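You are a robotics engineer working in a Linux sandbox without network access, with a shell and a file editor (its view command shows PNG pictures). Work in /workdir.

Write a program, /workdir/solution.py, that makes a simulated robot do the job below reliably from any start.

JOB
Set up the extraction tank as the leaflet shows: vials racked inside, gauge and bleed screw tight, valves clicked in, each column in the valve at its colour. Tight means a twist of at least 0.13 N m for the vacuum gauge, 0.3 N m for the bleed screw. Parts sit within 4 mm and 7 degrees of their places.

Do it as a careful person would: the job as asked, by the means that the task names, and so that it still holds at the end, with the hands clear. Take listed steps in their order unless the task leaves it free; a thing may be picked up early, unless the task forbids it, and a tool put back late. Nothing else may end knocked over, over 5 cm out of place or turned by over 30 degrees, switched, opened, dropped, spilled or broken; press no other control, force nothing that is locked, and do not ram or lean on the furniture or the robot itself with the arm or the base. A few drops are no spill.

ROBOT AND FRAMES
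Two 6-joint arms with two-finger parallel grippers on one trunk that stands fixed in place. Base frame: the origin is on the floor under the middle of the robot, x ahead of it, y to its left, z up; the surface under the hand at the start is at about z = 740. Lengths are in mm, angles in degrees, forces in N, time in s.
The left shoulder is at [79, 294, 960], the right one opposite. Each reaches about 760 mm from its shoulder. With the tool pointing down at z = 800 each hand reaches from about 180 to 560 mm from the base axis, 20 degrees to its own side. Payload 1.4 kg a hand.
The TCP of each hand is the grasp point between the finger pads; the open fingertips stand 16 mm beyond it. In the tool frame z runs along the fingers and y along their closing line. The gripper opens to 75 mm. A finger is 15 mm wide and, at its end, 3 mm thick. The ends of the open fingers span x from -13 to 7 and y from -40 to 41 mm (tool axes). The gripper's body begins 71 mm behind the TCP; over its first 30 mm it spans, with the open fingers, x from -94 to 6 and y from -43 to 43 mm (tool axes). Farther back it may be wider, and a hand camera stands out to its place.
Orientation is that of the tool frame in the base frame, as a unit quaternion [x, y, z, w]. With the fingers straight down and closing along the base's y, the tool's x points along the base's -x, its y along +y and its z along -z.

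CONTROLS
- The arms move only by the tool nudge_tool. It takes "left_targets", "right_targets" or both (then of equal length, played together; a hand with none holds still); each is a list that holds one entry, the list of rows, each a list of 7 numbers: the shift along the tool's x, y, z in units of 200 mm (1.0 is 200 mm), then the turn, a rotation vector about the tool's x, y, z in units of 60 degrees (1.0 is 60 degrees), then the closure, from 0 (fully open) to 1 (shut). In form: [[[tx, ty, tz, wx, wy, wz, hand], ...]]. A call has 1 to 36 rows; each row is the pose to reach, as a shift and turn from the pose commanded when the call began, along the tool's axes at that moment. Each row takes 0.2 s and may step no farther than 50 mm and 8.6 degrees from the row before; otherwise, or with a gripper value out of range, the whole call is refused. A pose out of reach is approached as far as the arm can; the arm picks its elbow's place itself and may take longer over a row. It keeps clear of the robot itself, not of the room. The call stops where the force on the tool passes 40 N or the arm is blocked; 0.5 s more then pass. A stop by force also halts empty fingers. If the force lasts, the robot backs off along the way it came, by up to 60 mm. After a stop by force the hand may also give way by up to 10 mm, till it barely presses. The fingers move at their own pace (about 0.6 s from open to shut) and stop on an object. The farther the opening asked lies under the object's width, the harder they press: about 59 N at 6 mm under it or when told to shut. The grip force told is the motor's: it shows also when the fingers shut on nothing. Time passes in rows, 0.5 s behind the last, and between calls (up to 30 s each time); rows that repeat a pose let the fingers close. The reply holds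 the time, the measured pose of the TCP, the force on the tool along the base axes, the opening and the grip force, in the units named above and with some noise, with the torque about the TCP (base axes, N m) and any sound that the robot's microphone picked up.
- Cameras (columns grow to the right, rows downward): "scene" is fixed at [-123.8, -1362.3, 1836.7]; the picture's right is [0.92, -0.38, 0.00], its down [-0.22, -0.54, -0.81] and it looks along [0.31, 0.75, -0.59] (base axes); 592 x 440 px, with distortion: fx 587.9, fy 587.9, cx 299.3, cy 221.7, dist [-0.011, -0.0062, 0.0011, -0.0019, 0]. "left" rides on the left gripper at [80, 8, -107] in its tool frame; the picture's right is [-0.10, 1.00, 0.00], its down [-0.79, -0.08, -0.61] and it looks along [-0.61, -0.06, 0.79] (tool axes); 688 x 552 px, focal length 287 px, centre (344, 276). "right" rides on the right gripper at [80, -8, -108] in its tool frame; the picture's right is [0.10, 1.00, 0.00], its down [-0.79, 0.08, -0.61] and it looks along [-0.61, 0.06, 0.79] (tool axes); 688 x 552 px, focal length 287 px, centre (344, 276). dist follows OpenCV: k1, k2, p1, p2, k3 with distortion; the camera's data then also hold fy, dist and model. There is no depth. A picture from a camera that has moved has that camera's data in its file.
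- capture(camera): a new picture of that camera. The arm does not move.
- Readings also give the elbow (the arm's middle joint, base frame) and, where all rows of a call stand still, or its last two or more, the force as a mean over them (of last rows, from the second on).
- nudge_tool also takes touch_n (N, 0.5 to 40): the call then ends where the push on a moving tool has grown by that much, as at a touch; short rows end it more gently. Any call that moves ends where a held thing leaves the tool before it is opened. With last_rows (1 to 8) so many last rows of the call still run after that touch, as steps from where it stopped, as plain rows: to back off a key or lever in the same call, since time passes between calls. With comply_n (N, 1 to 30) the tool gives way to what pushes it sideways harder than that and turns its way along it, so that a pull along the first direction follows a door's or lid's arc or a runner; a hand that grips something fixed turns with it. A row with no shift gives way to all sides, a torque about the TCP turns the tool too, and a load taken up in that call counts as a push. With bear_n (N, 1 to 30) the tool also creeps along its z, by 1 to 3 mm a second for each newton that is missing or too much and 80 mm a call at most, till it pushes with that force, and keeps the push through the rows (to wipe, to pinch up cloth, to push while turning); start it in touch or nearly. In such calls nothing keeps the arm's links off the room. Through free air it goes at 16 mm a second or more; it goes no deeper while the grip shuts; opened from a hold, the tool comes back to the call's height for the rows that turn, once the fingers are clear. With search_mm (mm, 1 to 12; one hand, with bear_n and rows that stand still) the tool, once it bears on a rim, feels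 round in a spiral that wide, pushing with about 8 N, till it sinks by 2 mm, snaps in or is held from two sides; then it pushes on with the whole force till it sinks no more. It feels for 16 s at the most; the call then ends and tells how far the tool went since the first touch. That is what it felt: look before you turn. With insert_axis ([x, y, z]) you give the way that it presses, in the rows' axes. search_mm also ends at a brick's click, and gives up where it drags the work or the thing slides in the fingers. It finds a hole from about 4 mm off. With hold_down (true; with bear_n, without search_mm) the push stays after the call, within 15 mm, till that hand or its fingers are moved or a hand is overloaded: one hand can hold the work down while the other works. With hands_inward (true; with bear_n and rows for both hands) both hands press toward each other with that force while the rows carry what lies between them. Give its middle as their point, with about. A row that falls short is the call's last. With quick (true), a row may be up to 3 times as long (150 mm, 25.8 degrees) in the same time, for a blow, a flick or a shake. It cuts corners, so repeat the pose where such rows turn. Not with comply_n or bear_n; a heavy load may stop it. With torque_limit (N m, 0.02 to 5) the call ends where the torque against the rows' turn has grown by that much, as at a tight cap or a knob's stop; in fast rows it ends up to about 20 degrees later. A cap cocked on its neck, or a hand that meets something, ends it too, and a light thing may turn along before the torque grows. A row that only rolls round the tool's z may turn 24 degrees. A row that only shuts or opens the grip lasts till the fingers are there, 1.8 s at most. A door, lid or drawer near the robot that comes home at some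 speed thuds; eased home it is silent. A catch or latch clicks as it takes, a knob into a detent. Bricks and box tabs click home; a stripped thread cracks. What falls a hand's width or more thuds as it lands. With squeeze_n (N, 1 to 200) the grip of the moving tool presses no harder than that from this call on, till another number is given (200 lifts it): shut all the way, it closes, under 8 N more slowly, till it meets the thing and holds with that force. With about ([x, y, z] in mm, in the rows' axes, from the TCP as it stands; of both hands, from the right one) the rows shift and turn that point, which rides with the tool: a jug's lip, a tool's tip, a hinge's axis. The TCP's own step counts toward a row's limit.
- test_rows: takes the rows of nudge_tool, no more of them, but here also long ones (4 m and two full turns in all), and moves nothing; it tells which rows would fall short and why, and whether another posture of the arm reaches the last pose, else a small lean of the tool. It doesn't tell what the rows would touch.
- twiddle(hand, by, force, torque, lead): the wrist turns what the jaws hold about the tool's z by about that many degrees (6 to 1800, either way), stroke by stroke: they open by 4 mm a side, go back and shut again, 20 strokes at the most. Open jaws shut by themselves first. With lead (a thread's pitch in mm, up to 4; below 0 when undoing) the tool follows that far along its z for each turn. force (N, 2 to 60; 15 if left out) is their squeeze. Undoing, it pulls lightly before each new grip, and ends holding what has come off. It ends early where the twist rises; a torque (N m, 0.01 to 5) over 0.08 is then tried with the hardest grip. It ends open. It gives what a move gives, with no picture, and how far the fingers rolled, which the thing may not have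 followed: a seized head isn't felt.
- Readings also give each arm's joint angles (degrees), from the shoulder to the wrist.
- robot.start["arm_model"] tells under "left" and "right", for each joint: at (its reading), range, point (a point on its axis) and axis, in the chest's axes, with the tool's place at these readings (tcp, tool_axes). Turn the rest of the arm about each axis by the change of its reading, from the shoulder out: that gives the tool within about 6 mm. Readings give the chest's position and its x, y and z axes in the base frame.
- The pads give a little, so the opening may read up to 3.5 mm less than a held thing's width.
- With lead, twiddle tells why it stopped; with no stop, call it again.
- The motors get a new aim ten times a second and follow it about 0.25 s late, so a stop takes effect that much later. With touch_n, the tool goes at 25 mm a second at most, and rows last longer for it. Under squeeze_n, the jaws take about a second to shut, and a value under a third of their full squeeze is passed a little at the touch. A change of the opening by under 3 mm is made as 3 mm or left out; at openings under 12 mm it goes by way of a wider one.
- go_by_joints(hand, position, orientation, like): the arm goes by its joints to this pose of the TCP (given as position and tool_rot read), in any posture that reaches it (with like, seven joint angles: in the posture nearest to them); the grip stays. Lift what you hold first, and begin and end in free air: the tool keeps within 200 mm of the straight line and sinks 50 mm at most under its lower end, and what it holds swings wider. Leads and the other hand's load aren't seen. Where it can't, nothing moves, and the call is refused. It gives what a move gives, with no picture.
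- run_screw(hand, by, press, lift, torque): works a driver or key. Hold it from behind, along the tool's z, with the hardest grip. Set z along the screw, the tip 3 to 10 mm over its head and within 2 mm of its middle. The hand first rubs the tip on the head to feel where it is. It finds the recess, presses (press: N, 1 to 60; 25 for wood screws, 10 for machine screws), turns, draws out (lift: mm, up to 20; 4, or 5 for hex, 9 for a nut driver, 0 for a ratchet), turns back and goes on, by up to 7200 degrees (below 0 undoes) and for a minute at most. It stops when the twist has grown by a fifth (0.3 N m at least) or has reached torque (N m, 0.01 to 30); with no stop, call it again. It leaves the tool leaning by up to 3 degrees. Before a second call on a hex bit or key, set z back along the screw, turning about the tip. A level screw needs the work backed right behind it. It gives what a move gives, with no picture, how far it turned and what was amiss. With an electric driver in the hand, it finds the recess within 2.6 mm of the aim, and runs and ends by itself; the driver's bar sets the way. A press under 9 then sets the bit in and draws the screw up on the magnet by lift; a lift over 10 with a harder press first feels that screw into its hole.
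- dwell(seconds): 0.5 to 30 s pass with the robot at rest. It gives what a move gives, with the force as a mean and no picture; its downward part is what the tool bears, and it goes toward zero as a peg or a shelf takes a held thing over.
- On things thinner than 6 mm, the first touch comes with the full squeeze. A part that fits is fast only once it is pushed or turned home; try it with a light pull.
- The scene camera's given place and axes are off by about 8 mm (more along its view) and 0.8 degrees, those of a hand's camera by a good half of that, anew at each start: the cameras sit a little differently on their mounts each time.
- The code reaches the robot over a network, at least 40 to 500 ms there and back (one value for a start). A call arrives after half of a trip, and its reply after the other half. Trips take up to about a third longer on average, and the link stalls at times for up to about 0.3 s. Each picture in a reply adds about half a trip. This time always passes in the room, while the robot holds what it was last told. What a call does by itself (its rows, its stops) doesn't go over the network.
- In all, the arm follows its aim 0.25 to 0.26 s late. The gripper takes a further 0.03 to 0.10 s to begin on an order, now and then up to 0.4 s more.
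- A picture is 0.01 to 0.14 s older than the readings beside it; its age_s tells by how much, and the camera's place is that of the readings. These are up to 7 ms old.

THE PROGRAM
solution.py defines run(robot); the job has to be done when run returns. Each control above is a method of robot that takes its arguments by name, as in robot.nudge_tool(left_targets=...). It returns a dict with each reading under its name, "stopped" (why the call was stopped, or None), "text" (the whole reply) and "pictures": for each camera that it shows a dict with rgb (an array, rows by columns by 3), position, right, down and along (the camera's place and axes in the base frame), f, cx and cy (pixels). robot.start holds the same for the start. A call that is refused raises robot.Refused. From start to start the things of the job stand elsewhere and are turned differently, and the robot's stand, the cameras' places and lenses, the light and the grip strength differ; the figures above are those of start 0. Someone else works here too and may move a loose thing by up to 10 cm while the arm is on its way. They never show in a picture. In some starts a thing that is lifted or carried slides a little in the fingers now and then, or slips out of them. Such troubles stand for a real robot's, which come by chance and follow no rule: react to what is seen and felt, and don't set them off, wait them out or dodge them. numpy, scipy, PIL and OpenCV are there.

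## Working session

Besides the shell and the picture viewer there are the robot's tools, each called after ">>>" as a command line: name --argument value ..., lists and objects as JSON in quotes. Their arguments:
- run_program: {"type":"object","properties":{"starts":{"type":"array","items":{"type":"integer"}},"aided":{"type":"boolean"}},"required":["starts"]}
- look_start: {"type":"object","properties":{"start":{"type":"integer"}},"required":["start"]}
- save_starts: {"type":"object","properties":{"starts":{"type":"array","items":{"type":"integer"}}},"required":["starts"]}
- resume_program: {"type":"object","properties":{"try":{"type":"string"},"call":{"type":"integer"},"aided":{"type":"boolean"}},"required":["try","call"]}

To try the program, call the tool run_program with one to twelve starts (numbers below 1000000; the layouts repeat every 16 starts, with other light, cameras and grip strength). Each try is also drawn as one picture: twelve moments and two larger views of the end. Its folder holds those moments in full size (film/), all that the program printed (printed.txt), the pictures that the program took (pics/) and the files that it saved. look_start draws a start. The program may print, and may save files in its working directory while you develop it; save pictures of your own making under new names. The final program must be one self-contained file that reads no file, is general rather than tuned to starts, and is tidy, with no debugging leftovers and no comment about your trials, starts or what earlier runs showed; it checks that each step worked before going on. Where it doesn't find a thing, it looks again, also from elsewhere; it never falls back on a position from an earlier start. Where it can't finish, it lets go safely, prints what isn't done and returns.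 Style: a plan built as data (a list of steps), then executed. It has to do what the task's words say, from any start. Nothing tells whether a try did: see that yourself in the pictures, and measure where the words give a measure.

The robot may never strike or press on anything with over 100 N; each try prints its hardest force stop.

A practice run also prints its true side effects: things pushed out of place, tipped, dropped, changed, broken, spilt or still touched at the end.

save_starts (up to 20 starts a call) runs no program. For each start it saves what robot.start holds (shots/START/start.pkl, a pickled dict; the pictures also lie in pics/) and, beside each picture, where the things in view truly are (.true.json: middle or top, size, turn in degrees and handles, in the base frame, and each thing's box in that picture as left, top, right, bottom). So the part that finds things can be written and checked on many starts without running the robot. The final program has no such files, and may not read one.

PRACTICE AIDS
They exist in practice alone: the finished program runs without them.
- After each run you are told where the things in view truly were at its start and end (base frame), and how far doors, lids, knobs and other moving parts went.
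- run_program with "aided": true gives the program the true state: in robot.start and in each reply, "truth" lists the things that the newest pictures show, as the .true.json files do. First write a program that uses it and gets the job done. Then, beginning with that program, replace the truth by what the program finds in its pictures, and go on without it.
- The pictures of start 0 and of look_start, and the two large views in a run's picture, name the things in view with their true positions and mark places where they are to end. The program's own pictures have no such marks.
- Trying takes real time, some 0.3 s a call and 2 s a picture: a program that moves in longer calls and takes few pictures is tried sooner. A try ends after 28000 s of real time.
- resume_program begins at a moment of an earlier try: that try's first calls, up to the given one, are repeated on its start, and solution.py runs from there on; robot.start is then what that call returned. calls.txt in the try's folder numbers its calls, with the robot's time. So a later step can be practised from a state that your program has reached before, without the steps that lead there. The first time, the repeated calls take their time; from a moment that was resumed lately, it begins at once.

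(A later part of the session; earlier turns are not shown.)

```bash
cd /workdir; cat src/e_room.py; cat dev/dry.py dev/refit.py dev/rep.py dev/t_survey.py
```

```text
# ---------------------------------------------------------------- keeping clear

AMPLE = 20.0                                      # more clearance than this is of no interest
WRIST_MOTOR = [0, 25, 50, 72]                     # how far the middle of it stands out along the fifth axis
LIFT = np.radians([0, -6, 0, 3, 0, 0])            # a change of posture that raises the hand
ROAM = np.radians([9, 6, 12, 14, 12, 18])         # how far a detour strays at each bend


class Room:
    """What one hand, and what it carries, has to keep clear of."""

    def __init__(self, belief, hand, without=(), alone=False):
        self.hand, self.area = hand, belief.area
        self.floor = min([BENCH] + [apply(thing.pose(), thing.shape.extremes)[:, 2].min() for thing in without])
        solids = [(thing.shape, thing.pose()) for thing in belief.known() if thing not in without and thing.root() is not hand]
        solids.append((TRUNK, np.eye(4)))
        self.solids = [(shape, inverse(T)) for shape, T in solids]
        self.boxes = np.array([np.sort(apply(T, shape.extremes), 0)[[0, -1]] for shape, T in solids])
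        other = belief.other(hand)
        T, joints, axes = other.state()
        links = [spaced(a, b, 40) for a, b in zip(joints[1:4], joints[2:5])] + [joints[4] + 20 * other.side * axes[4]]
        self.balls = np.vstack(links + [apply(T, [[-44, 0, -150], [-50, -25, -80], [-50, 25, -80], [0, 0, -25], [50, 0, -115]])])
        if alone:
            self.balls = self.balls[:0]

    def distance(self, points, margins=0.0):
        """The least distance of some points from the surroundings, less their margins."""
        margins, points = np.broadcast_to(margins, len(points)), np.ascontiguousarray(points.T)
        low, high, height = points.min(1), points.max(1), points[2] - self.floor
        least = min(AMPLE, (height - margins).min() + 2)
        if self.area is None:
            least = min(least, height.min() - 120)
        else:
            # Whatever stands around the job's own parts is taken to rise steeply.
            (_, right), (back, left) = self.area
            beyond = np.maximum(points[0] - back, np.maximum(points[1] - left, right - points[1])) - 20
            least = min(least, (np.maximum((height - 2.4 * beyond) / 2.6, height - 240) - margins)[beyond > 0].min(initial=AMPLE))
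        apart = np.linalg.norm(np.maximum(np.maximum(self.boxes[:, 0] - high, low - self.boxes[:, 1]), 0), axis=1) - margins.max()
        for k in np.argsort(apart):
            if apart[k] > max(least, 0):
                break
            shape, into = self.solids[k]
            local = into[:3, :3] @ points + into[:3, 3:]
            near = (np.abs(local - shape.centre[:, None]) < (shape.half + max(least, 0) + margins.max())[:, None]).all(0)
            if near.any():
                least = min(least, (shape.distance(local[:, near].T) - margins[near]).min())
        for ball in self.balls[np.linalg.norm(self.balls - np.clip(self.balls, low, high), axis=1) < 65 + AMPLE]:
            least = min(least, np.linalg.norm(points - ball[:, None], axis=0).min() - 65)
        return least

    def clearance(self, T, opening):
        """Of the hand at a frame; the farther from the fingertips, the more room is asked for."""
        cloud = gripper(round(opening), self.hand.side).cloud
        return self.distance(apply(T, cloud), 0.045 * (np.linalg.norm(cloud, axis=1) + 10))

    def arm_room(self, q, opening):
        """Of the forearm and the wrist at a posture, and of the hand from the robot's body."""
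        T, joints, axes = self.hand.forward(q)
        wrist = apply(T, self.hand.chain.wrist)
        motor = wrist + np.outer(WRIST_MOTOR, self.hand.side * axes[4])
        links = np.vstack([spaced(joints[2], joints[3], 30), spaced(joints[3], wrist, 20), motor])
        return min(self.distance(links, 46.0), self.hand.trunk_room(q, opening) - 11)

    def passage(self, q, opening):
        """Of the hand, its forearm and its load at a posture."""
        T = self.hand.forward(q)[0]
        least = min(self.clearance(T, opening), self.arm_room(q, opening))
        held = self.hand.held
        return least if held is None else min(least, self.distance(apply(T @ held.local, held.shape.cloud)))

    def course(self, postures, mm=14.0):
        """Postures a short way apart along straight joint moves."""
        out = []
        for a, b in zip(postures, postures[1:]):
            way, degrees = gap(self.hand.chain.forward(a)[0], self.hand.chain.forward(b)[0])
            count = int(max(way, 2.2 * degrees, 3 * np.degrees(np.abs(b - a).max())) / mm) + 1
            out += [a + (b - a) * (k + 1) / count for k in range(count)]
        return out

    def route(self, start, goal, opening, least_lift=0):
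        """Postures to pass on a clear way between two others: with the arm raised as far as is needed, or else by a detour."""
        hand, random = self.hand, np.random.default_rng(least_lift)
        ends = [(hand.chain.forward(q)[0][:3, 3], self.passage(q, opening)) for q in (start, goal)]

        def is_clear(postures, wanted):
            course = self.course(postures)
            return all(hand.leeway(q) > 0 for q in postures if q is not start and q is not goal) and all(
                self.passage(q, opening) > min(wanted, *(least - 1.5 + wanted / 100 * norm(hand.chain.forward(q)[0][:3, 3] - p)
                                                         for p, least in ends))
                for q in (course[k] for k in random.permutation(len(course))))

        for lifts in sorted(product(range(least_lift, 5), repeat=2), key=sum):
            vias = [q + lift * LIFT for q, lift in zip((start, goal), lifts) if lift]
            if is_clear([start, *vias, goal], 15):
                return [*vias, goal]
        trees = [[start]], [[goal]]
        for k in range(1500):
            wanted, tree, facing = max(15 - k / 50, 4), trees[k % 2], trees[1 - k % 2]
            branch = tree[random.integers(len(tree)) if k % 4 < 2 else 0]
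            q = branch[-1] + random.uniform(0.1, 1.2) * (random.uniform(0, 4) * LIFT + random.normal(size=6) * ROAM)
            if is_clear([branch[-1], q], wanted):
                tree.append(branch + [q])
                nearest = min(facing, key=lambda other: norm(other[-1] - q) + 0.2 * len(other))
                if is_clear([q, nearest[-1]], wanted):
                    return (tree[-1] + nearest[::-1])[::1 - 2 * (k % 2)][1:]
        raise Trouble("there is no clear way for the %s hand" % hand.name)


# ---------------------------------------------------------------- moving the hands

class Arms:
    """Moves the hands by what is believed of them."""

    def __init__(self, body, belief):
        self.body, self.belief = body, belief

    def sync(self):
        self.belief.advance(self.body.readings())

    def follow(self, hand, path, wrenches=None, **options):
        done = self.body.follow({hand.name: path}, wrenches and {hand.name: wrenches}, **options)
        self.sync()
        return done

    def open(self, hand, mm, **options):
        hand.drive.closure = float(np.clip(1 - mm / FULL_OPENING, 0, 1))
        self.body.send({hand.name: [hand.drive.aim] * 3}, **options)
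        self.sync()

    def check_hold(self, hand):
        if hand.held is not None and not hand.holds():
            raise Trouble("the %s has slipped out" % hand.held.name)

    def travel(self, hand, goal, opening=None):
        """Goes to a posture by a clear way; by a higher one if it is stopped."""
        if opening is not None:
            hand.drive.closure = 1 - opening / FULL_OPENING
        self.sync()
        for least_lift in range(3):
            room = Room(self.belief, hand)
            course = np.array([hand.q] + room.course([hand.q] + room.route(hand.q, goal, max(hand.opening, opening or 0), least_lift)))
            count = int(0.55 * len(course)) + 2
            along = (1 - np.cos(np.linspace(0, np.pi, count + 1)[1:])) / 2 * (len(course) - 1)
            done = self.follow(hand, list(np.array([np.interp(along, np.arange(len(course)), joint) for joint in course.T]).T))
            self.check_hold(hand)
            if done:
                return
        raise Trouble("the %s arm was stopped on its way" % hand.name)

    def rise(self, hand, mm):
        """Lifts a hand straight up, as far as it gets."""
        start = hand.pose()
        path = [hand.solve(shifted(start, z * UP)) for z in np.linspace(0, mm, int(abs(mm) / 9) + 2)[1:]]
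        path = [q for q in path if q is not None]
        if path:
            self.follow(hand, path)

    def relax(self, hand):
        self.follow(hand, [hand.q] * 2, slop=0)

    def rest_posture(self, hand):
        return hand.solve(tool([270, 440 * hand.side, 1000], 30 * hand.side, 10))

    def park(self, hand):
        self.sync()
        if np.abs(hand.q - self.rest_posture(hand)).max() > 0.15:
            self.travel(hand, self.rest_posture(hand))

    def straight(self, hand, goal, mm=12.0, start=None):
        """Postures along a straight line to a frame."""
        start = hand.pose() if start is None else start
        way, degrees = gap(start, goal)
        count = int(max(way, 2.5 * degrees) / mm) + 1
        path = [hand.solve(blend(start, goal, (k + 1) / count)) for k in range(count)]
        if path[-1] is None:
            raise Trouble("the %s hand can't reach that far" % hand.name)
        return [q for q in path if q is not None]
"""dry run of the plan on a saved world: ideal arms, no pictures. args: S or S:seed (a loose thing is moved now and then)"""
import sys,pickle,glob,os
src=''.join(open(f).read() for f in sorted(glob.glob('/workdir/src/*.py')))
open('/tmp/all.py','w').write(src); os.chdir('/tmp'); exec(compile(src,'/tmp/all.py','exec'))
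WIDTH=[0]
def follow(self,paths,wrenches=None,slop=0,**o):
    for n,p in paths.items():
        d=self.drives[n]; d.q=d.aim=d.motors=np.array(p[-1]); d.opening=WIDTH[0] if d.closure>=1 else 75*(1-d.closure)
        d.torque=np.array([0,0,.2+(TURNS.pop() if 'torque_limit' in o and TURNS else 'torque_limit' in o)])
        assert d.q.shape==(6,)
    return True
TURNS=[]
Body.follow=follow
Body.send=lambda s,aims,**o:follow(s,aims)
Body.take=lambda s,r:r
Eyes.look=lambda s,h,*a,**k:{}
Eyes.snap=lambda s,h:None
Eyes.has_come_along=lambda *a:False
Eyes.absorb=lambda s,v,*a,**k:{t:1 for t in s.belief.known()}
_g=Hands.shut
def shut(s,h,t,g,*a,**k): WIDTH[0]=g.width; return _g(s,h,t,g,*a,**k)
Hands.shut=shut
_p=Hands.press
def press(s,h,pushes): _p(s,h,pushes); s.body.snaps+=len(pushes)>1
Hands.press=press
_d=Hands.draw
def draw(s,*a,**k): WIDTH[0]=7; return _d(s,*a,**k)
Hands.draw=draw
_t=Hands.screw_down
def screw_down(s,t,seat,tq): TURNS[:]=[0,0]; h=_t(s,t,seat,tq); t.local=seat.frame; return h
Hands.screw_down=screw_down
_f=Hands.feels_bench
def feels(s,h,x,y):
    rise=Arms.rise; Arms.rise=lambda *a:(rise(*a),OK.append(1)); OK=[]
    try: _f(s,h,x,y)
    finally: Arms.rise=rise
    return bool(OK) and x>EDGE[0]
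Hands.feels_bench=feels; EDGE=[0]
def scatter(B,t,rnd,far=100):
    "someone moves a loose thing"
    T=t.pose(); others=[o for o in B.known() if o is not t]
    for _ in range(200):
        a=rnd.uniform(0,6.3); d=rnd.uniform(40,far)*np.array([np.cos(a),np.sin(a),0]); N=turned(T,t.middle(),rnd.uniform(-1,1)*(15 if t.big else 180)); N=shifted(N,d)
        if t.sunk_to>BENCH+5 and not t.big: return
        c=apply(N,t.shape.cloud)
        if c[:,0].min()>EDGE[0]+10 and c[:,0].max()<720 and all(o.shape.distance(apply(inverse(o.pose()),c)).min()>6 for o in others): t.local=N; say('SCATTER',t.kind,t.middle()); return
def survey(self):
    B=self.belief; W=pickle.load(open(f'/workdir/dev/world{S}.pkl','rb'))
    for t,(k,T,sunk,lost) in zip(B.things[2:],W['things']):
        if not lost: B.put(t,T,spread(1,1)); t.sunk_to=sunk
    for n,(e,c) in W['hands'].items(): B.hands[n].errors=e
    EDGE[0]=self.parts['tank'][0].local[0,3]-335
    if SEED:
        rnd=np.random.default_rng(SEED*100+S)
        for t in B.known():
            if t.kind in('valve','gauge','screw',*COLOURS) and rnd.random()<.5: scatter(B,t,rnd)
        for h in B.hands.values(): h.errors[:6]=np.radians(rnd.normal(size=6)*[.7,.7,.7,2.2,1.3,1.8])
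    B.area=self.extent()
Eyes.survey=survey
exec(compile(open('/workdir/dev/head.py').read(),'/workdir/dev/head.py','exec'))
class Fake:
    Refused=KeyError
    def __init__(s,st): s.start=st
    def __getattr__(s,n): return lambda **k:dict(text='',stopped=None)
for A in sys.argv[1:]:
    S,SEED=map(int,(A+':0').split(':')[:2])
    LOG=open(f'/tmp/dry{A}.txt','w'); _print('==',A,flush=True); execute(Fake(pickle.load(open(f'/workdir/shots/{S}/start.pkl','rb'))),PLAN)
"""refit one kind in the stored looks of a run"""
from rep import *
def looks(run,a,b):
    start,calls=load_calls(run); L=pickle.load(open(f'/workdir/runs/{run}/looks.pkl','rb'))
    W=pickle.load(open(f'/workdir/runs/{run}/survey.pkl','rb')); body,B,arms,eyes=setup(FakeRobot(start))
    for n,(e,c) in W['hands'].items(): B.hands[n].errors=e; B.hands[n].camera.local=c
    L={l['call']:l for l in L}
    for k,(n,kw,r) in enumerate(calls[:b]):
        if isinstance(r,str) or n=='test_rows': continue
        if n!='capture': body.take(r); continue
        if k+1 in L and k>=a:
            l=L[k+1]; h=B.hands[kw['camera']]; B.advance(body.readings()); h.camera.local=inverse(h.pose())@l['eye']
            for t in B.things[2:]: t.lost=True
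            for kind,T,_ in l['things']:
                t=next(t for t in eyes.parts[kind] if t.lost); B.put(t,T,spread(1,1))
            yield k+1,B,eyes,View(B,h,full(r)['pictures'][h.name],body.readings())
if __name__=='__main__':
  for s in (0,7,12,5):
    log=open(f'/workdir/runs/010_start{s}/log.txt').read().split('\n'); a,b=[int(l.split()[0]) for l in log if "'rack_vial', 0" in l or "STEP ('set_lid" in l][:2]; o=[]
    for k,B,eyes,v in looks(f'010_start{s}',a,b):
        t=eyes.parts['rack'][0]; f=Fit(v,t,t.pose(),spread(2,.8),B.scene(t))
        if f.amount>25: o.append('%.2f/%d(%.1f %.1f %.1f)'%(f.support,f.amount,*f.moved[:3]))
    print(s,*o[:14])
from lib import *
import time
from truth import things as truth_things
class End(Exception): pass
def load_calls(run):
    start,calls=pickle.load(open(f'/workdir/runs/{run}/calls.pkl','rb'))
    files=sorted((f for f in glob.glob(f'/workdir/runs/{run}/pics/*.png') if not os.path.basename(f).startswith('000_')),key=lambda f:int(os.path.basename(f).split('_')[0]))
    for c in calls:
        if c[0]=='capture' and not isinstance(c[2],str):
            for p in c[2]['pictures'].values():
                if isinstance(p['rgb'],int): p['rgb']=files[p['rgb']]
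    return start,calls
class Replay:
    Refused=KeyError
    def __init__(s,run):
        s.start,s.calls=load_calls(run); s.k=0; s.npic=0
    def __getattr__(s,name):
        def call(**k):
            if s.k>=len(s.calls): raise End()
            n,k0,r=s.calls[s.k][:3]; s.k+=1
            if n!=name: raise End('diverged at %d: %s for %s'%(s.k,name,n))
            s.npic+=name=='capture'
            return full(r)
        return call
def full(r):
    if r.get('pictures'): r=dict(r); r['pictures']={n:{**p,'rgb':np.ascontiguousarray(cv2.imread(p['rgb'])[...,::-1]) if isinstance(p['rgb'],str) else cv2.imdecode(p['rgb'],-1)} for n,p in r['pictures'].items()}
    return r
def setup(robot):
    body=Body(robot); B=Belief(body,robot.start['pictures']); arms=Arms(body,B); return body,B,arms,Eyes(body,B,arms)
def shots_of(run):
    "(hand, picture, readings) of every capture"
    R=Replay(run); body=Body(R); out=[]
    for c in R.calls:
        n,k,r=c[:3]
        if isinstance(r,str) or n=='test_rows': continue
        if n=='capture': out.append((k['camera'],full(r)['pictures'][k['camera']],c[3] if len(c)>3 else body.readings()))
        else: body.take(r)
    return R.start,out
def offline_survey(run):
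    start,S=shots_of(run); body,B,arms,eyes=setup(FakeRobot(start)); V=[]; left=list(S)
    def views_of(hand,looks,origin=(0,0)):
        for _ in looks:
            if not left or left[0][0]!=hand.name: return
            n,p,r=left.pop(0); V.append(View(B,hand,p,r)); V[-1].grey=hand.grey; yield V[-1]
    eyes.views_of=views_of; eyes.survey(); return B,eyes,V
def wire(view,B,things,s=2,gain=150):
    B.advance(view.readings); eye=view.hand.camera.pose()
    im=np.ascontiguousarray(cv2.resize(np.clip(view.image*gain,0,255).astype(np.uint8)[...,::-1],None,fx=s,fy=s,interpolation=cv2.INTER_CUBIC))
    for t in things:
        T=t.pose(); pts=t.shape.edges(apply(inverse(T),eye[:3,3]),3)[0]; px,l=view.project(eye,apply(T,pts))
        for p in px[(l[:,2]>30)&view.inside(px)]: cv2.circle(im,tuple(np.round(((p+.5)*s-.5)*16).astype(int)),10,(0,255,0),-1,cv2.LINE_AA,4)
    return np.ascontiguousarray(im[::-1,::-1])
def compare(B,s):
    TT=truth_things(s%16); C=np.array([t['centre'] for t in TT]); lid=B.things[2]
    W=[T for k,T in true_things(s) if k=='lid'][0]@inverse(lid.pose()); o=[]
    for t in B.things[2:]:
        if t.lost: o.append(t.kind[:3]+':LOST'); continue
        c=apply(W,t.middle()); d=np.linalg.norm(C-c,axis=1).min()
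        if d>4 and t.kind not in('strip','tray'): o.append('%s:%.1f'%(t.kind[:3],d) if d<15 else '%s(%d,%d,%d)'%(t.kind[:3],*c))
    return ' '.join(o)
from rep import *
for run in sys.argv[1:]:
    t0=time.time(); B,eyes,V=offline_survey(run); print(run,len(V),compare(B,int(run.split('start')[1])),'%.0fs'%(time.time()-t0),flush=True)
```

```bash
cd /workdir; cat dev/sub.py; grep -n "PITCH\|STORES\|SLOTS =" src/b_shapes.py; grep -n '"vial"\|"screw"\|"valve"\|"rack"' -A2 src/b_shapes.py | head -40; grep -n "def strength" -A10 src/a_motion.py; cat dev/t_valves.py dev/t_strip.py dev/vrel.py
```

```text
def sub(p,pairs):
    s=open(p).read()
    for a,b in pairs:
        assert s.count(a)==1,(p,s.count(a),a[:70])
        s=s.replace(a,b)
    open(p,'w').write(s)
def between(p,a,b,new):
    s=open(p).read(); i=s.index(a); j=s.index(b,i+1); open(p,'w').write(s[:i]+new+s[j:])
12:PITCH = 34.0                                      # between ports, and between the rack's holes
13:SLOTS = [PITCH * (k - 2) for k in range(5)]
14:STORES = [48.0 * (k - 2) for k in range(5)]       # holes of the strips that the small parts come in
155:    "strip": Shape(brick(117.8, 16, (0, 14), "slate"), *[rod(3.8, decal(14), "hole", x) for x in STORES]),
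146:    "rack": Shape(brick(121, 30, (0, 2.8), "teal"), brick(99.8, 14, (2.8, 9.2), "teal"), brick(99.8, 14, (32, 51.7), "teal"),
147-                  *[brick(sorted((92.4 * s, 99.8 * s)), 14, (9.2, 32), "teal") for s in (-1, 1)],
148-                  *[brick(sorted((92.4 * s, 99.8 * s)), 9.6, (51.7, 69.3), "teal") for s in (-1, 1)],
--
157:    "vial": Shape(rod(7.4, (0, 66), "brown"), rod(6.3, decal(66), "hole")),
158-    "gauge": Shape(rod(9.3, (0, 14.5), "brass"), rod(20, (14.5, 33), "black"), rod(18.2, decal(33), "white")),
159:    "screw": Shape(rod(9.1, (0, 13.3), "brass"), rod(13, (13.3, 26), "brass")),
160:    "valve": Shape(rod(3.1, (0, 10), "white"), rod(5.6, (10, 18), "black"), rod(7.2, (18, 32), "black"),
161-                   rod(3.8, decal(32), "hole")),
162-    **{colour: Shape(rod(3, (0, 10), "white"), rod(7.4, (10, 23), "white"), rod(7.4, (23, 54.5), colour),
146:    def strength(self, q):
147-        """How many newtons the arm can bear down with before a joint yields too far."""
148-        return float((0.19 * SPRINGS / np.maximum(1e-3 * np.abs(self.jacobian(q)[2]), 1e-6)).min())
149-
150-    def weight_torques(self, q):
151-        T, points, axes = self.forward(q)
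152-        centres = np.array([(points[1] + points[2]) / 2, (points[2] + points[3]) / 2,
153-                            (points[3] + points[4]) / 2, points[4], points[5] + 30 * T[:3, 2]])
154-        moments = np.array(LINK_MASSES)[:, None] * centres
155-        torques = np.zeros(6)
156-        for j in range(1, 6):
"""t_valves.py run x,y [x,y..]: replays the survey; lists valve candidates; crops of all views round the points -> v/a.png"""
from rep import *
run=sys.argv[1]; pts=[np.array([*map(float,a.split(',')),747.]) for a in sys.argv[2:]]
_c=Search.candidates; _v=Search.verify
def cand(s,kind,*a):
    r=_c(s,kind,*a)
    if kind=='valve':
        print('-- search, views',len(s.views))
        for sc,T,h in r:
            ends=[T,T@end_for_end(kind)] if abs(T[2,2])<.5 else [T]
            th,su=max((_v(s,kind,e,h) for e in ends),key=lambda p:p[1])
            if su>.35 or sc>.25: print('  ',th.middle().round(0),'up %.1f'%T[2,2],'score %.2f support %.2f'%(sc,su))
    return r
Search.candidates=cand
B,eyes,V=offline_survey(run)
print([t.middle().round(0) for t in eyes.parts['valve'] if not t.lost])
ims=[]
for p in pts:
    row=[]
    for k,v in enumerate(V):
        px,l=v.project(v.eye(),p[None])
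        if l[0,2]>30 and v.inside(px,0)[0]:
            im=np.clip(v.image*150,0,255).astype(np.uint8)[...,::-1]; r=45
            im=cv2.copyMakeBorder(im,r,r,r,r,cv2.BORDER_CONSTANT); x,y=px[0].astype(int)
            c=np.ascontiguousarray(cv2.resize(im[y:y+2*r,x:x+2*r],None,fx=2,fy=2,interpolation=cv2.INTER_CUBIC)[::-1,::-1]); cv2.putText(c,'%d d%d'%(k,np.linalg.norm(l[0])),(3,12),0,.4,(0,255,255),1); row.append((np.linalg.norm(l[0]),c))
    row=[c for _,c in sorted(row,key=lambda a:a[0])[:8]]
    ims+=row+[np.zeros((180,180,3),np.uint8)]*(8-len(row))
sheet(ims,8,'/workdir/v/%s.png'%run[-2:])
"""for each run: strips/trays as found and shifted by a hole: score, support; valve-in-hole candidates"""
from rep import *
_f=Search.find
def find(s,wanted,*a):
    r=_f(s,wanted,*a)
    for t in r:
        if t.kind in HOLDERS:
            o=[]
            for k in (-1,0,1):
                T=shifted(t.local,48*k*t.local[:3,0]); m=apply(T,t.shape.centre)
                o.append('%.2f/%.2f'%(s.score(t.kind,np.array([[*m[:2],heading(T[:3,0]),0]]))[0],s.verify(t.kind,T,0)[1]))
            print('  ',t.kind,t.middle().round(0),*o)
    if 'valve' in wanted and not DONE:
        DONE.append(1); H=s.holes('valve'); P=np.c_[H,np.zeros_like(H)]
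        print('   holes',' '.join('%.2f/%.2f'%(sc,s.verify('valve',frame(p,R),h)[1]) for sc,p,R,h in zip(s.score('valve',P),*s.frames('valve',P))))
        raise End()
    return r
Search.find=find
for run in sys.argv[1:]:
    print(run,flush=True); DONE=[]
    try: offline_survey(run)
    except End: pass
import re,sys,glob
for f in sorted(glob.glob('/workdir/runs/%s_start*/log.txt'%sys.argv[1])):
    L=open(f).read().split('\n'); kind=None; pushes=[]
    for i,l in enumerate(L):
        m=re.search(r' plan (\w+) .*(left|right) a(-?\d+) w',l)
        if m: kind=m.group(1) if 'STOP' not in l else None; a=m.group(3)
        if 'upright' in l: kind=None
        if kind!=sys.argv[2]: continue
        m=re.search(r'carry \((.*?)\)',l)
        if m: carry=' '.join(m.group(1).split()[3:]); n=0
        if ' lower ' in l: pushes=[re.findall(r'\[(.*?)\]',l)[1].split()[2]]
        m=re.search(r'push (\d+) \[(.*?)\]',l)
        if m: pushes.append('%sN:%s'%(m.group(1),m.group(2).split()[2]))
        if 'NOT ENTERED' in l: n+=1
        m=re.search(r'  entered \[(.*?)\] (.*)',l)
        if m:
            after=next((x for x in L[i:] if ' put ' in x or 'NOT PUT' in x or 'PRINT' in x),'')
            print(f[-15:-8],l.split()[0],'a'+a,carry,'n%d'%n,*pushes,'| in',re.sub(' +',' ',m.group(1)),m.group(2),'|',re.sub(' +',' ',after[11:70]).replace('put '+kind,''))
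```

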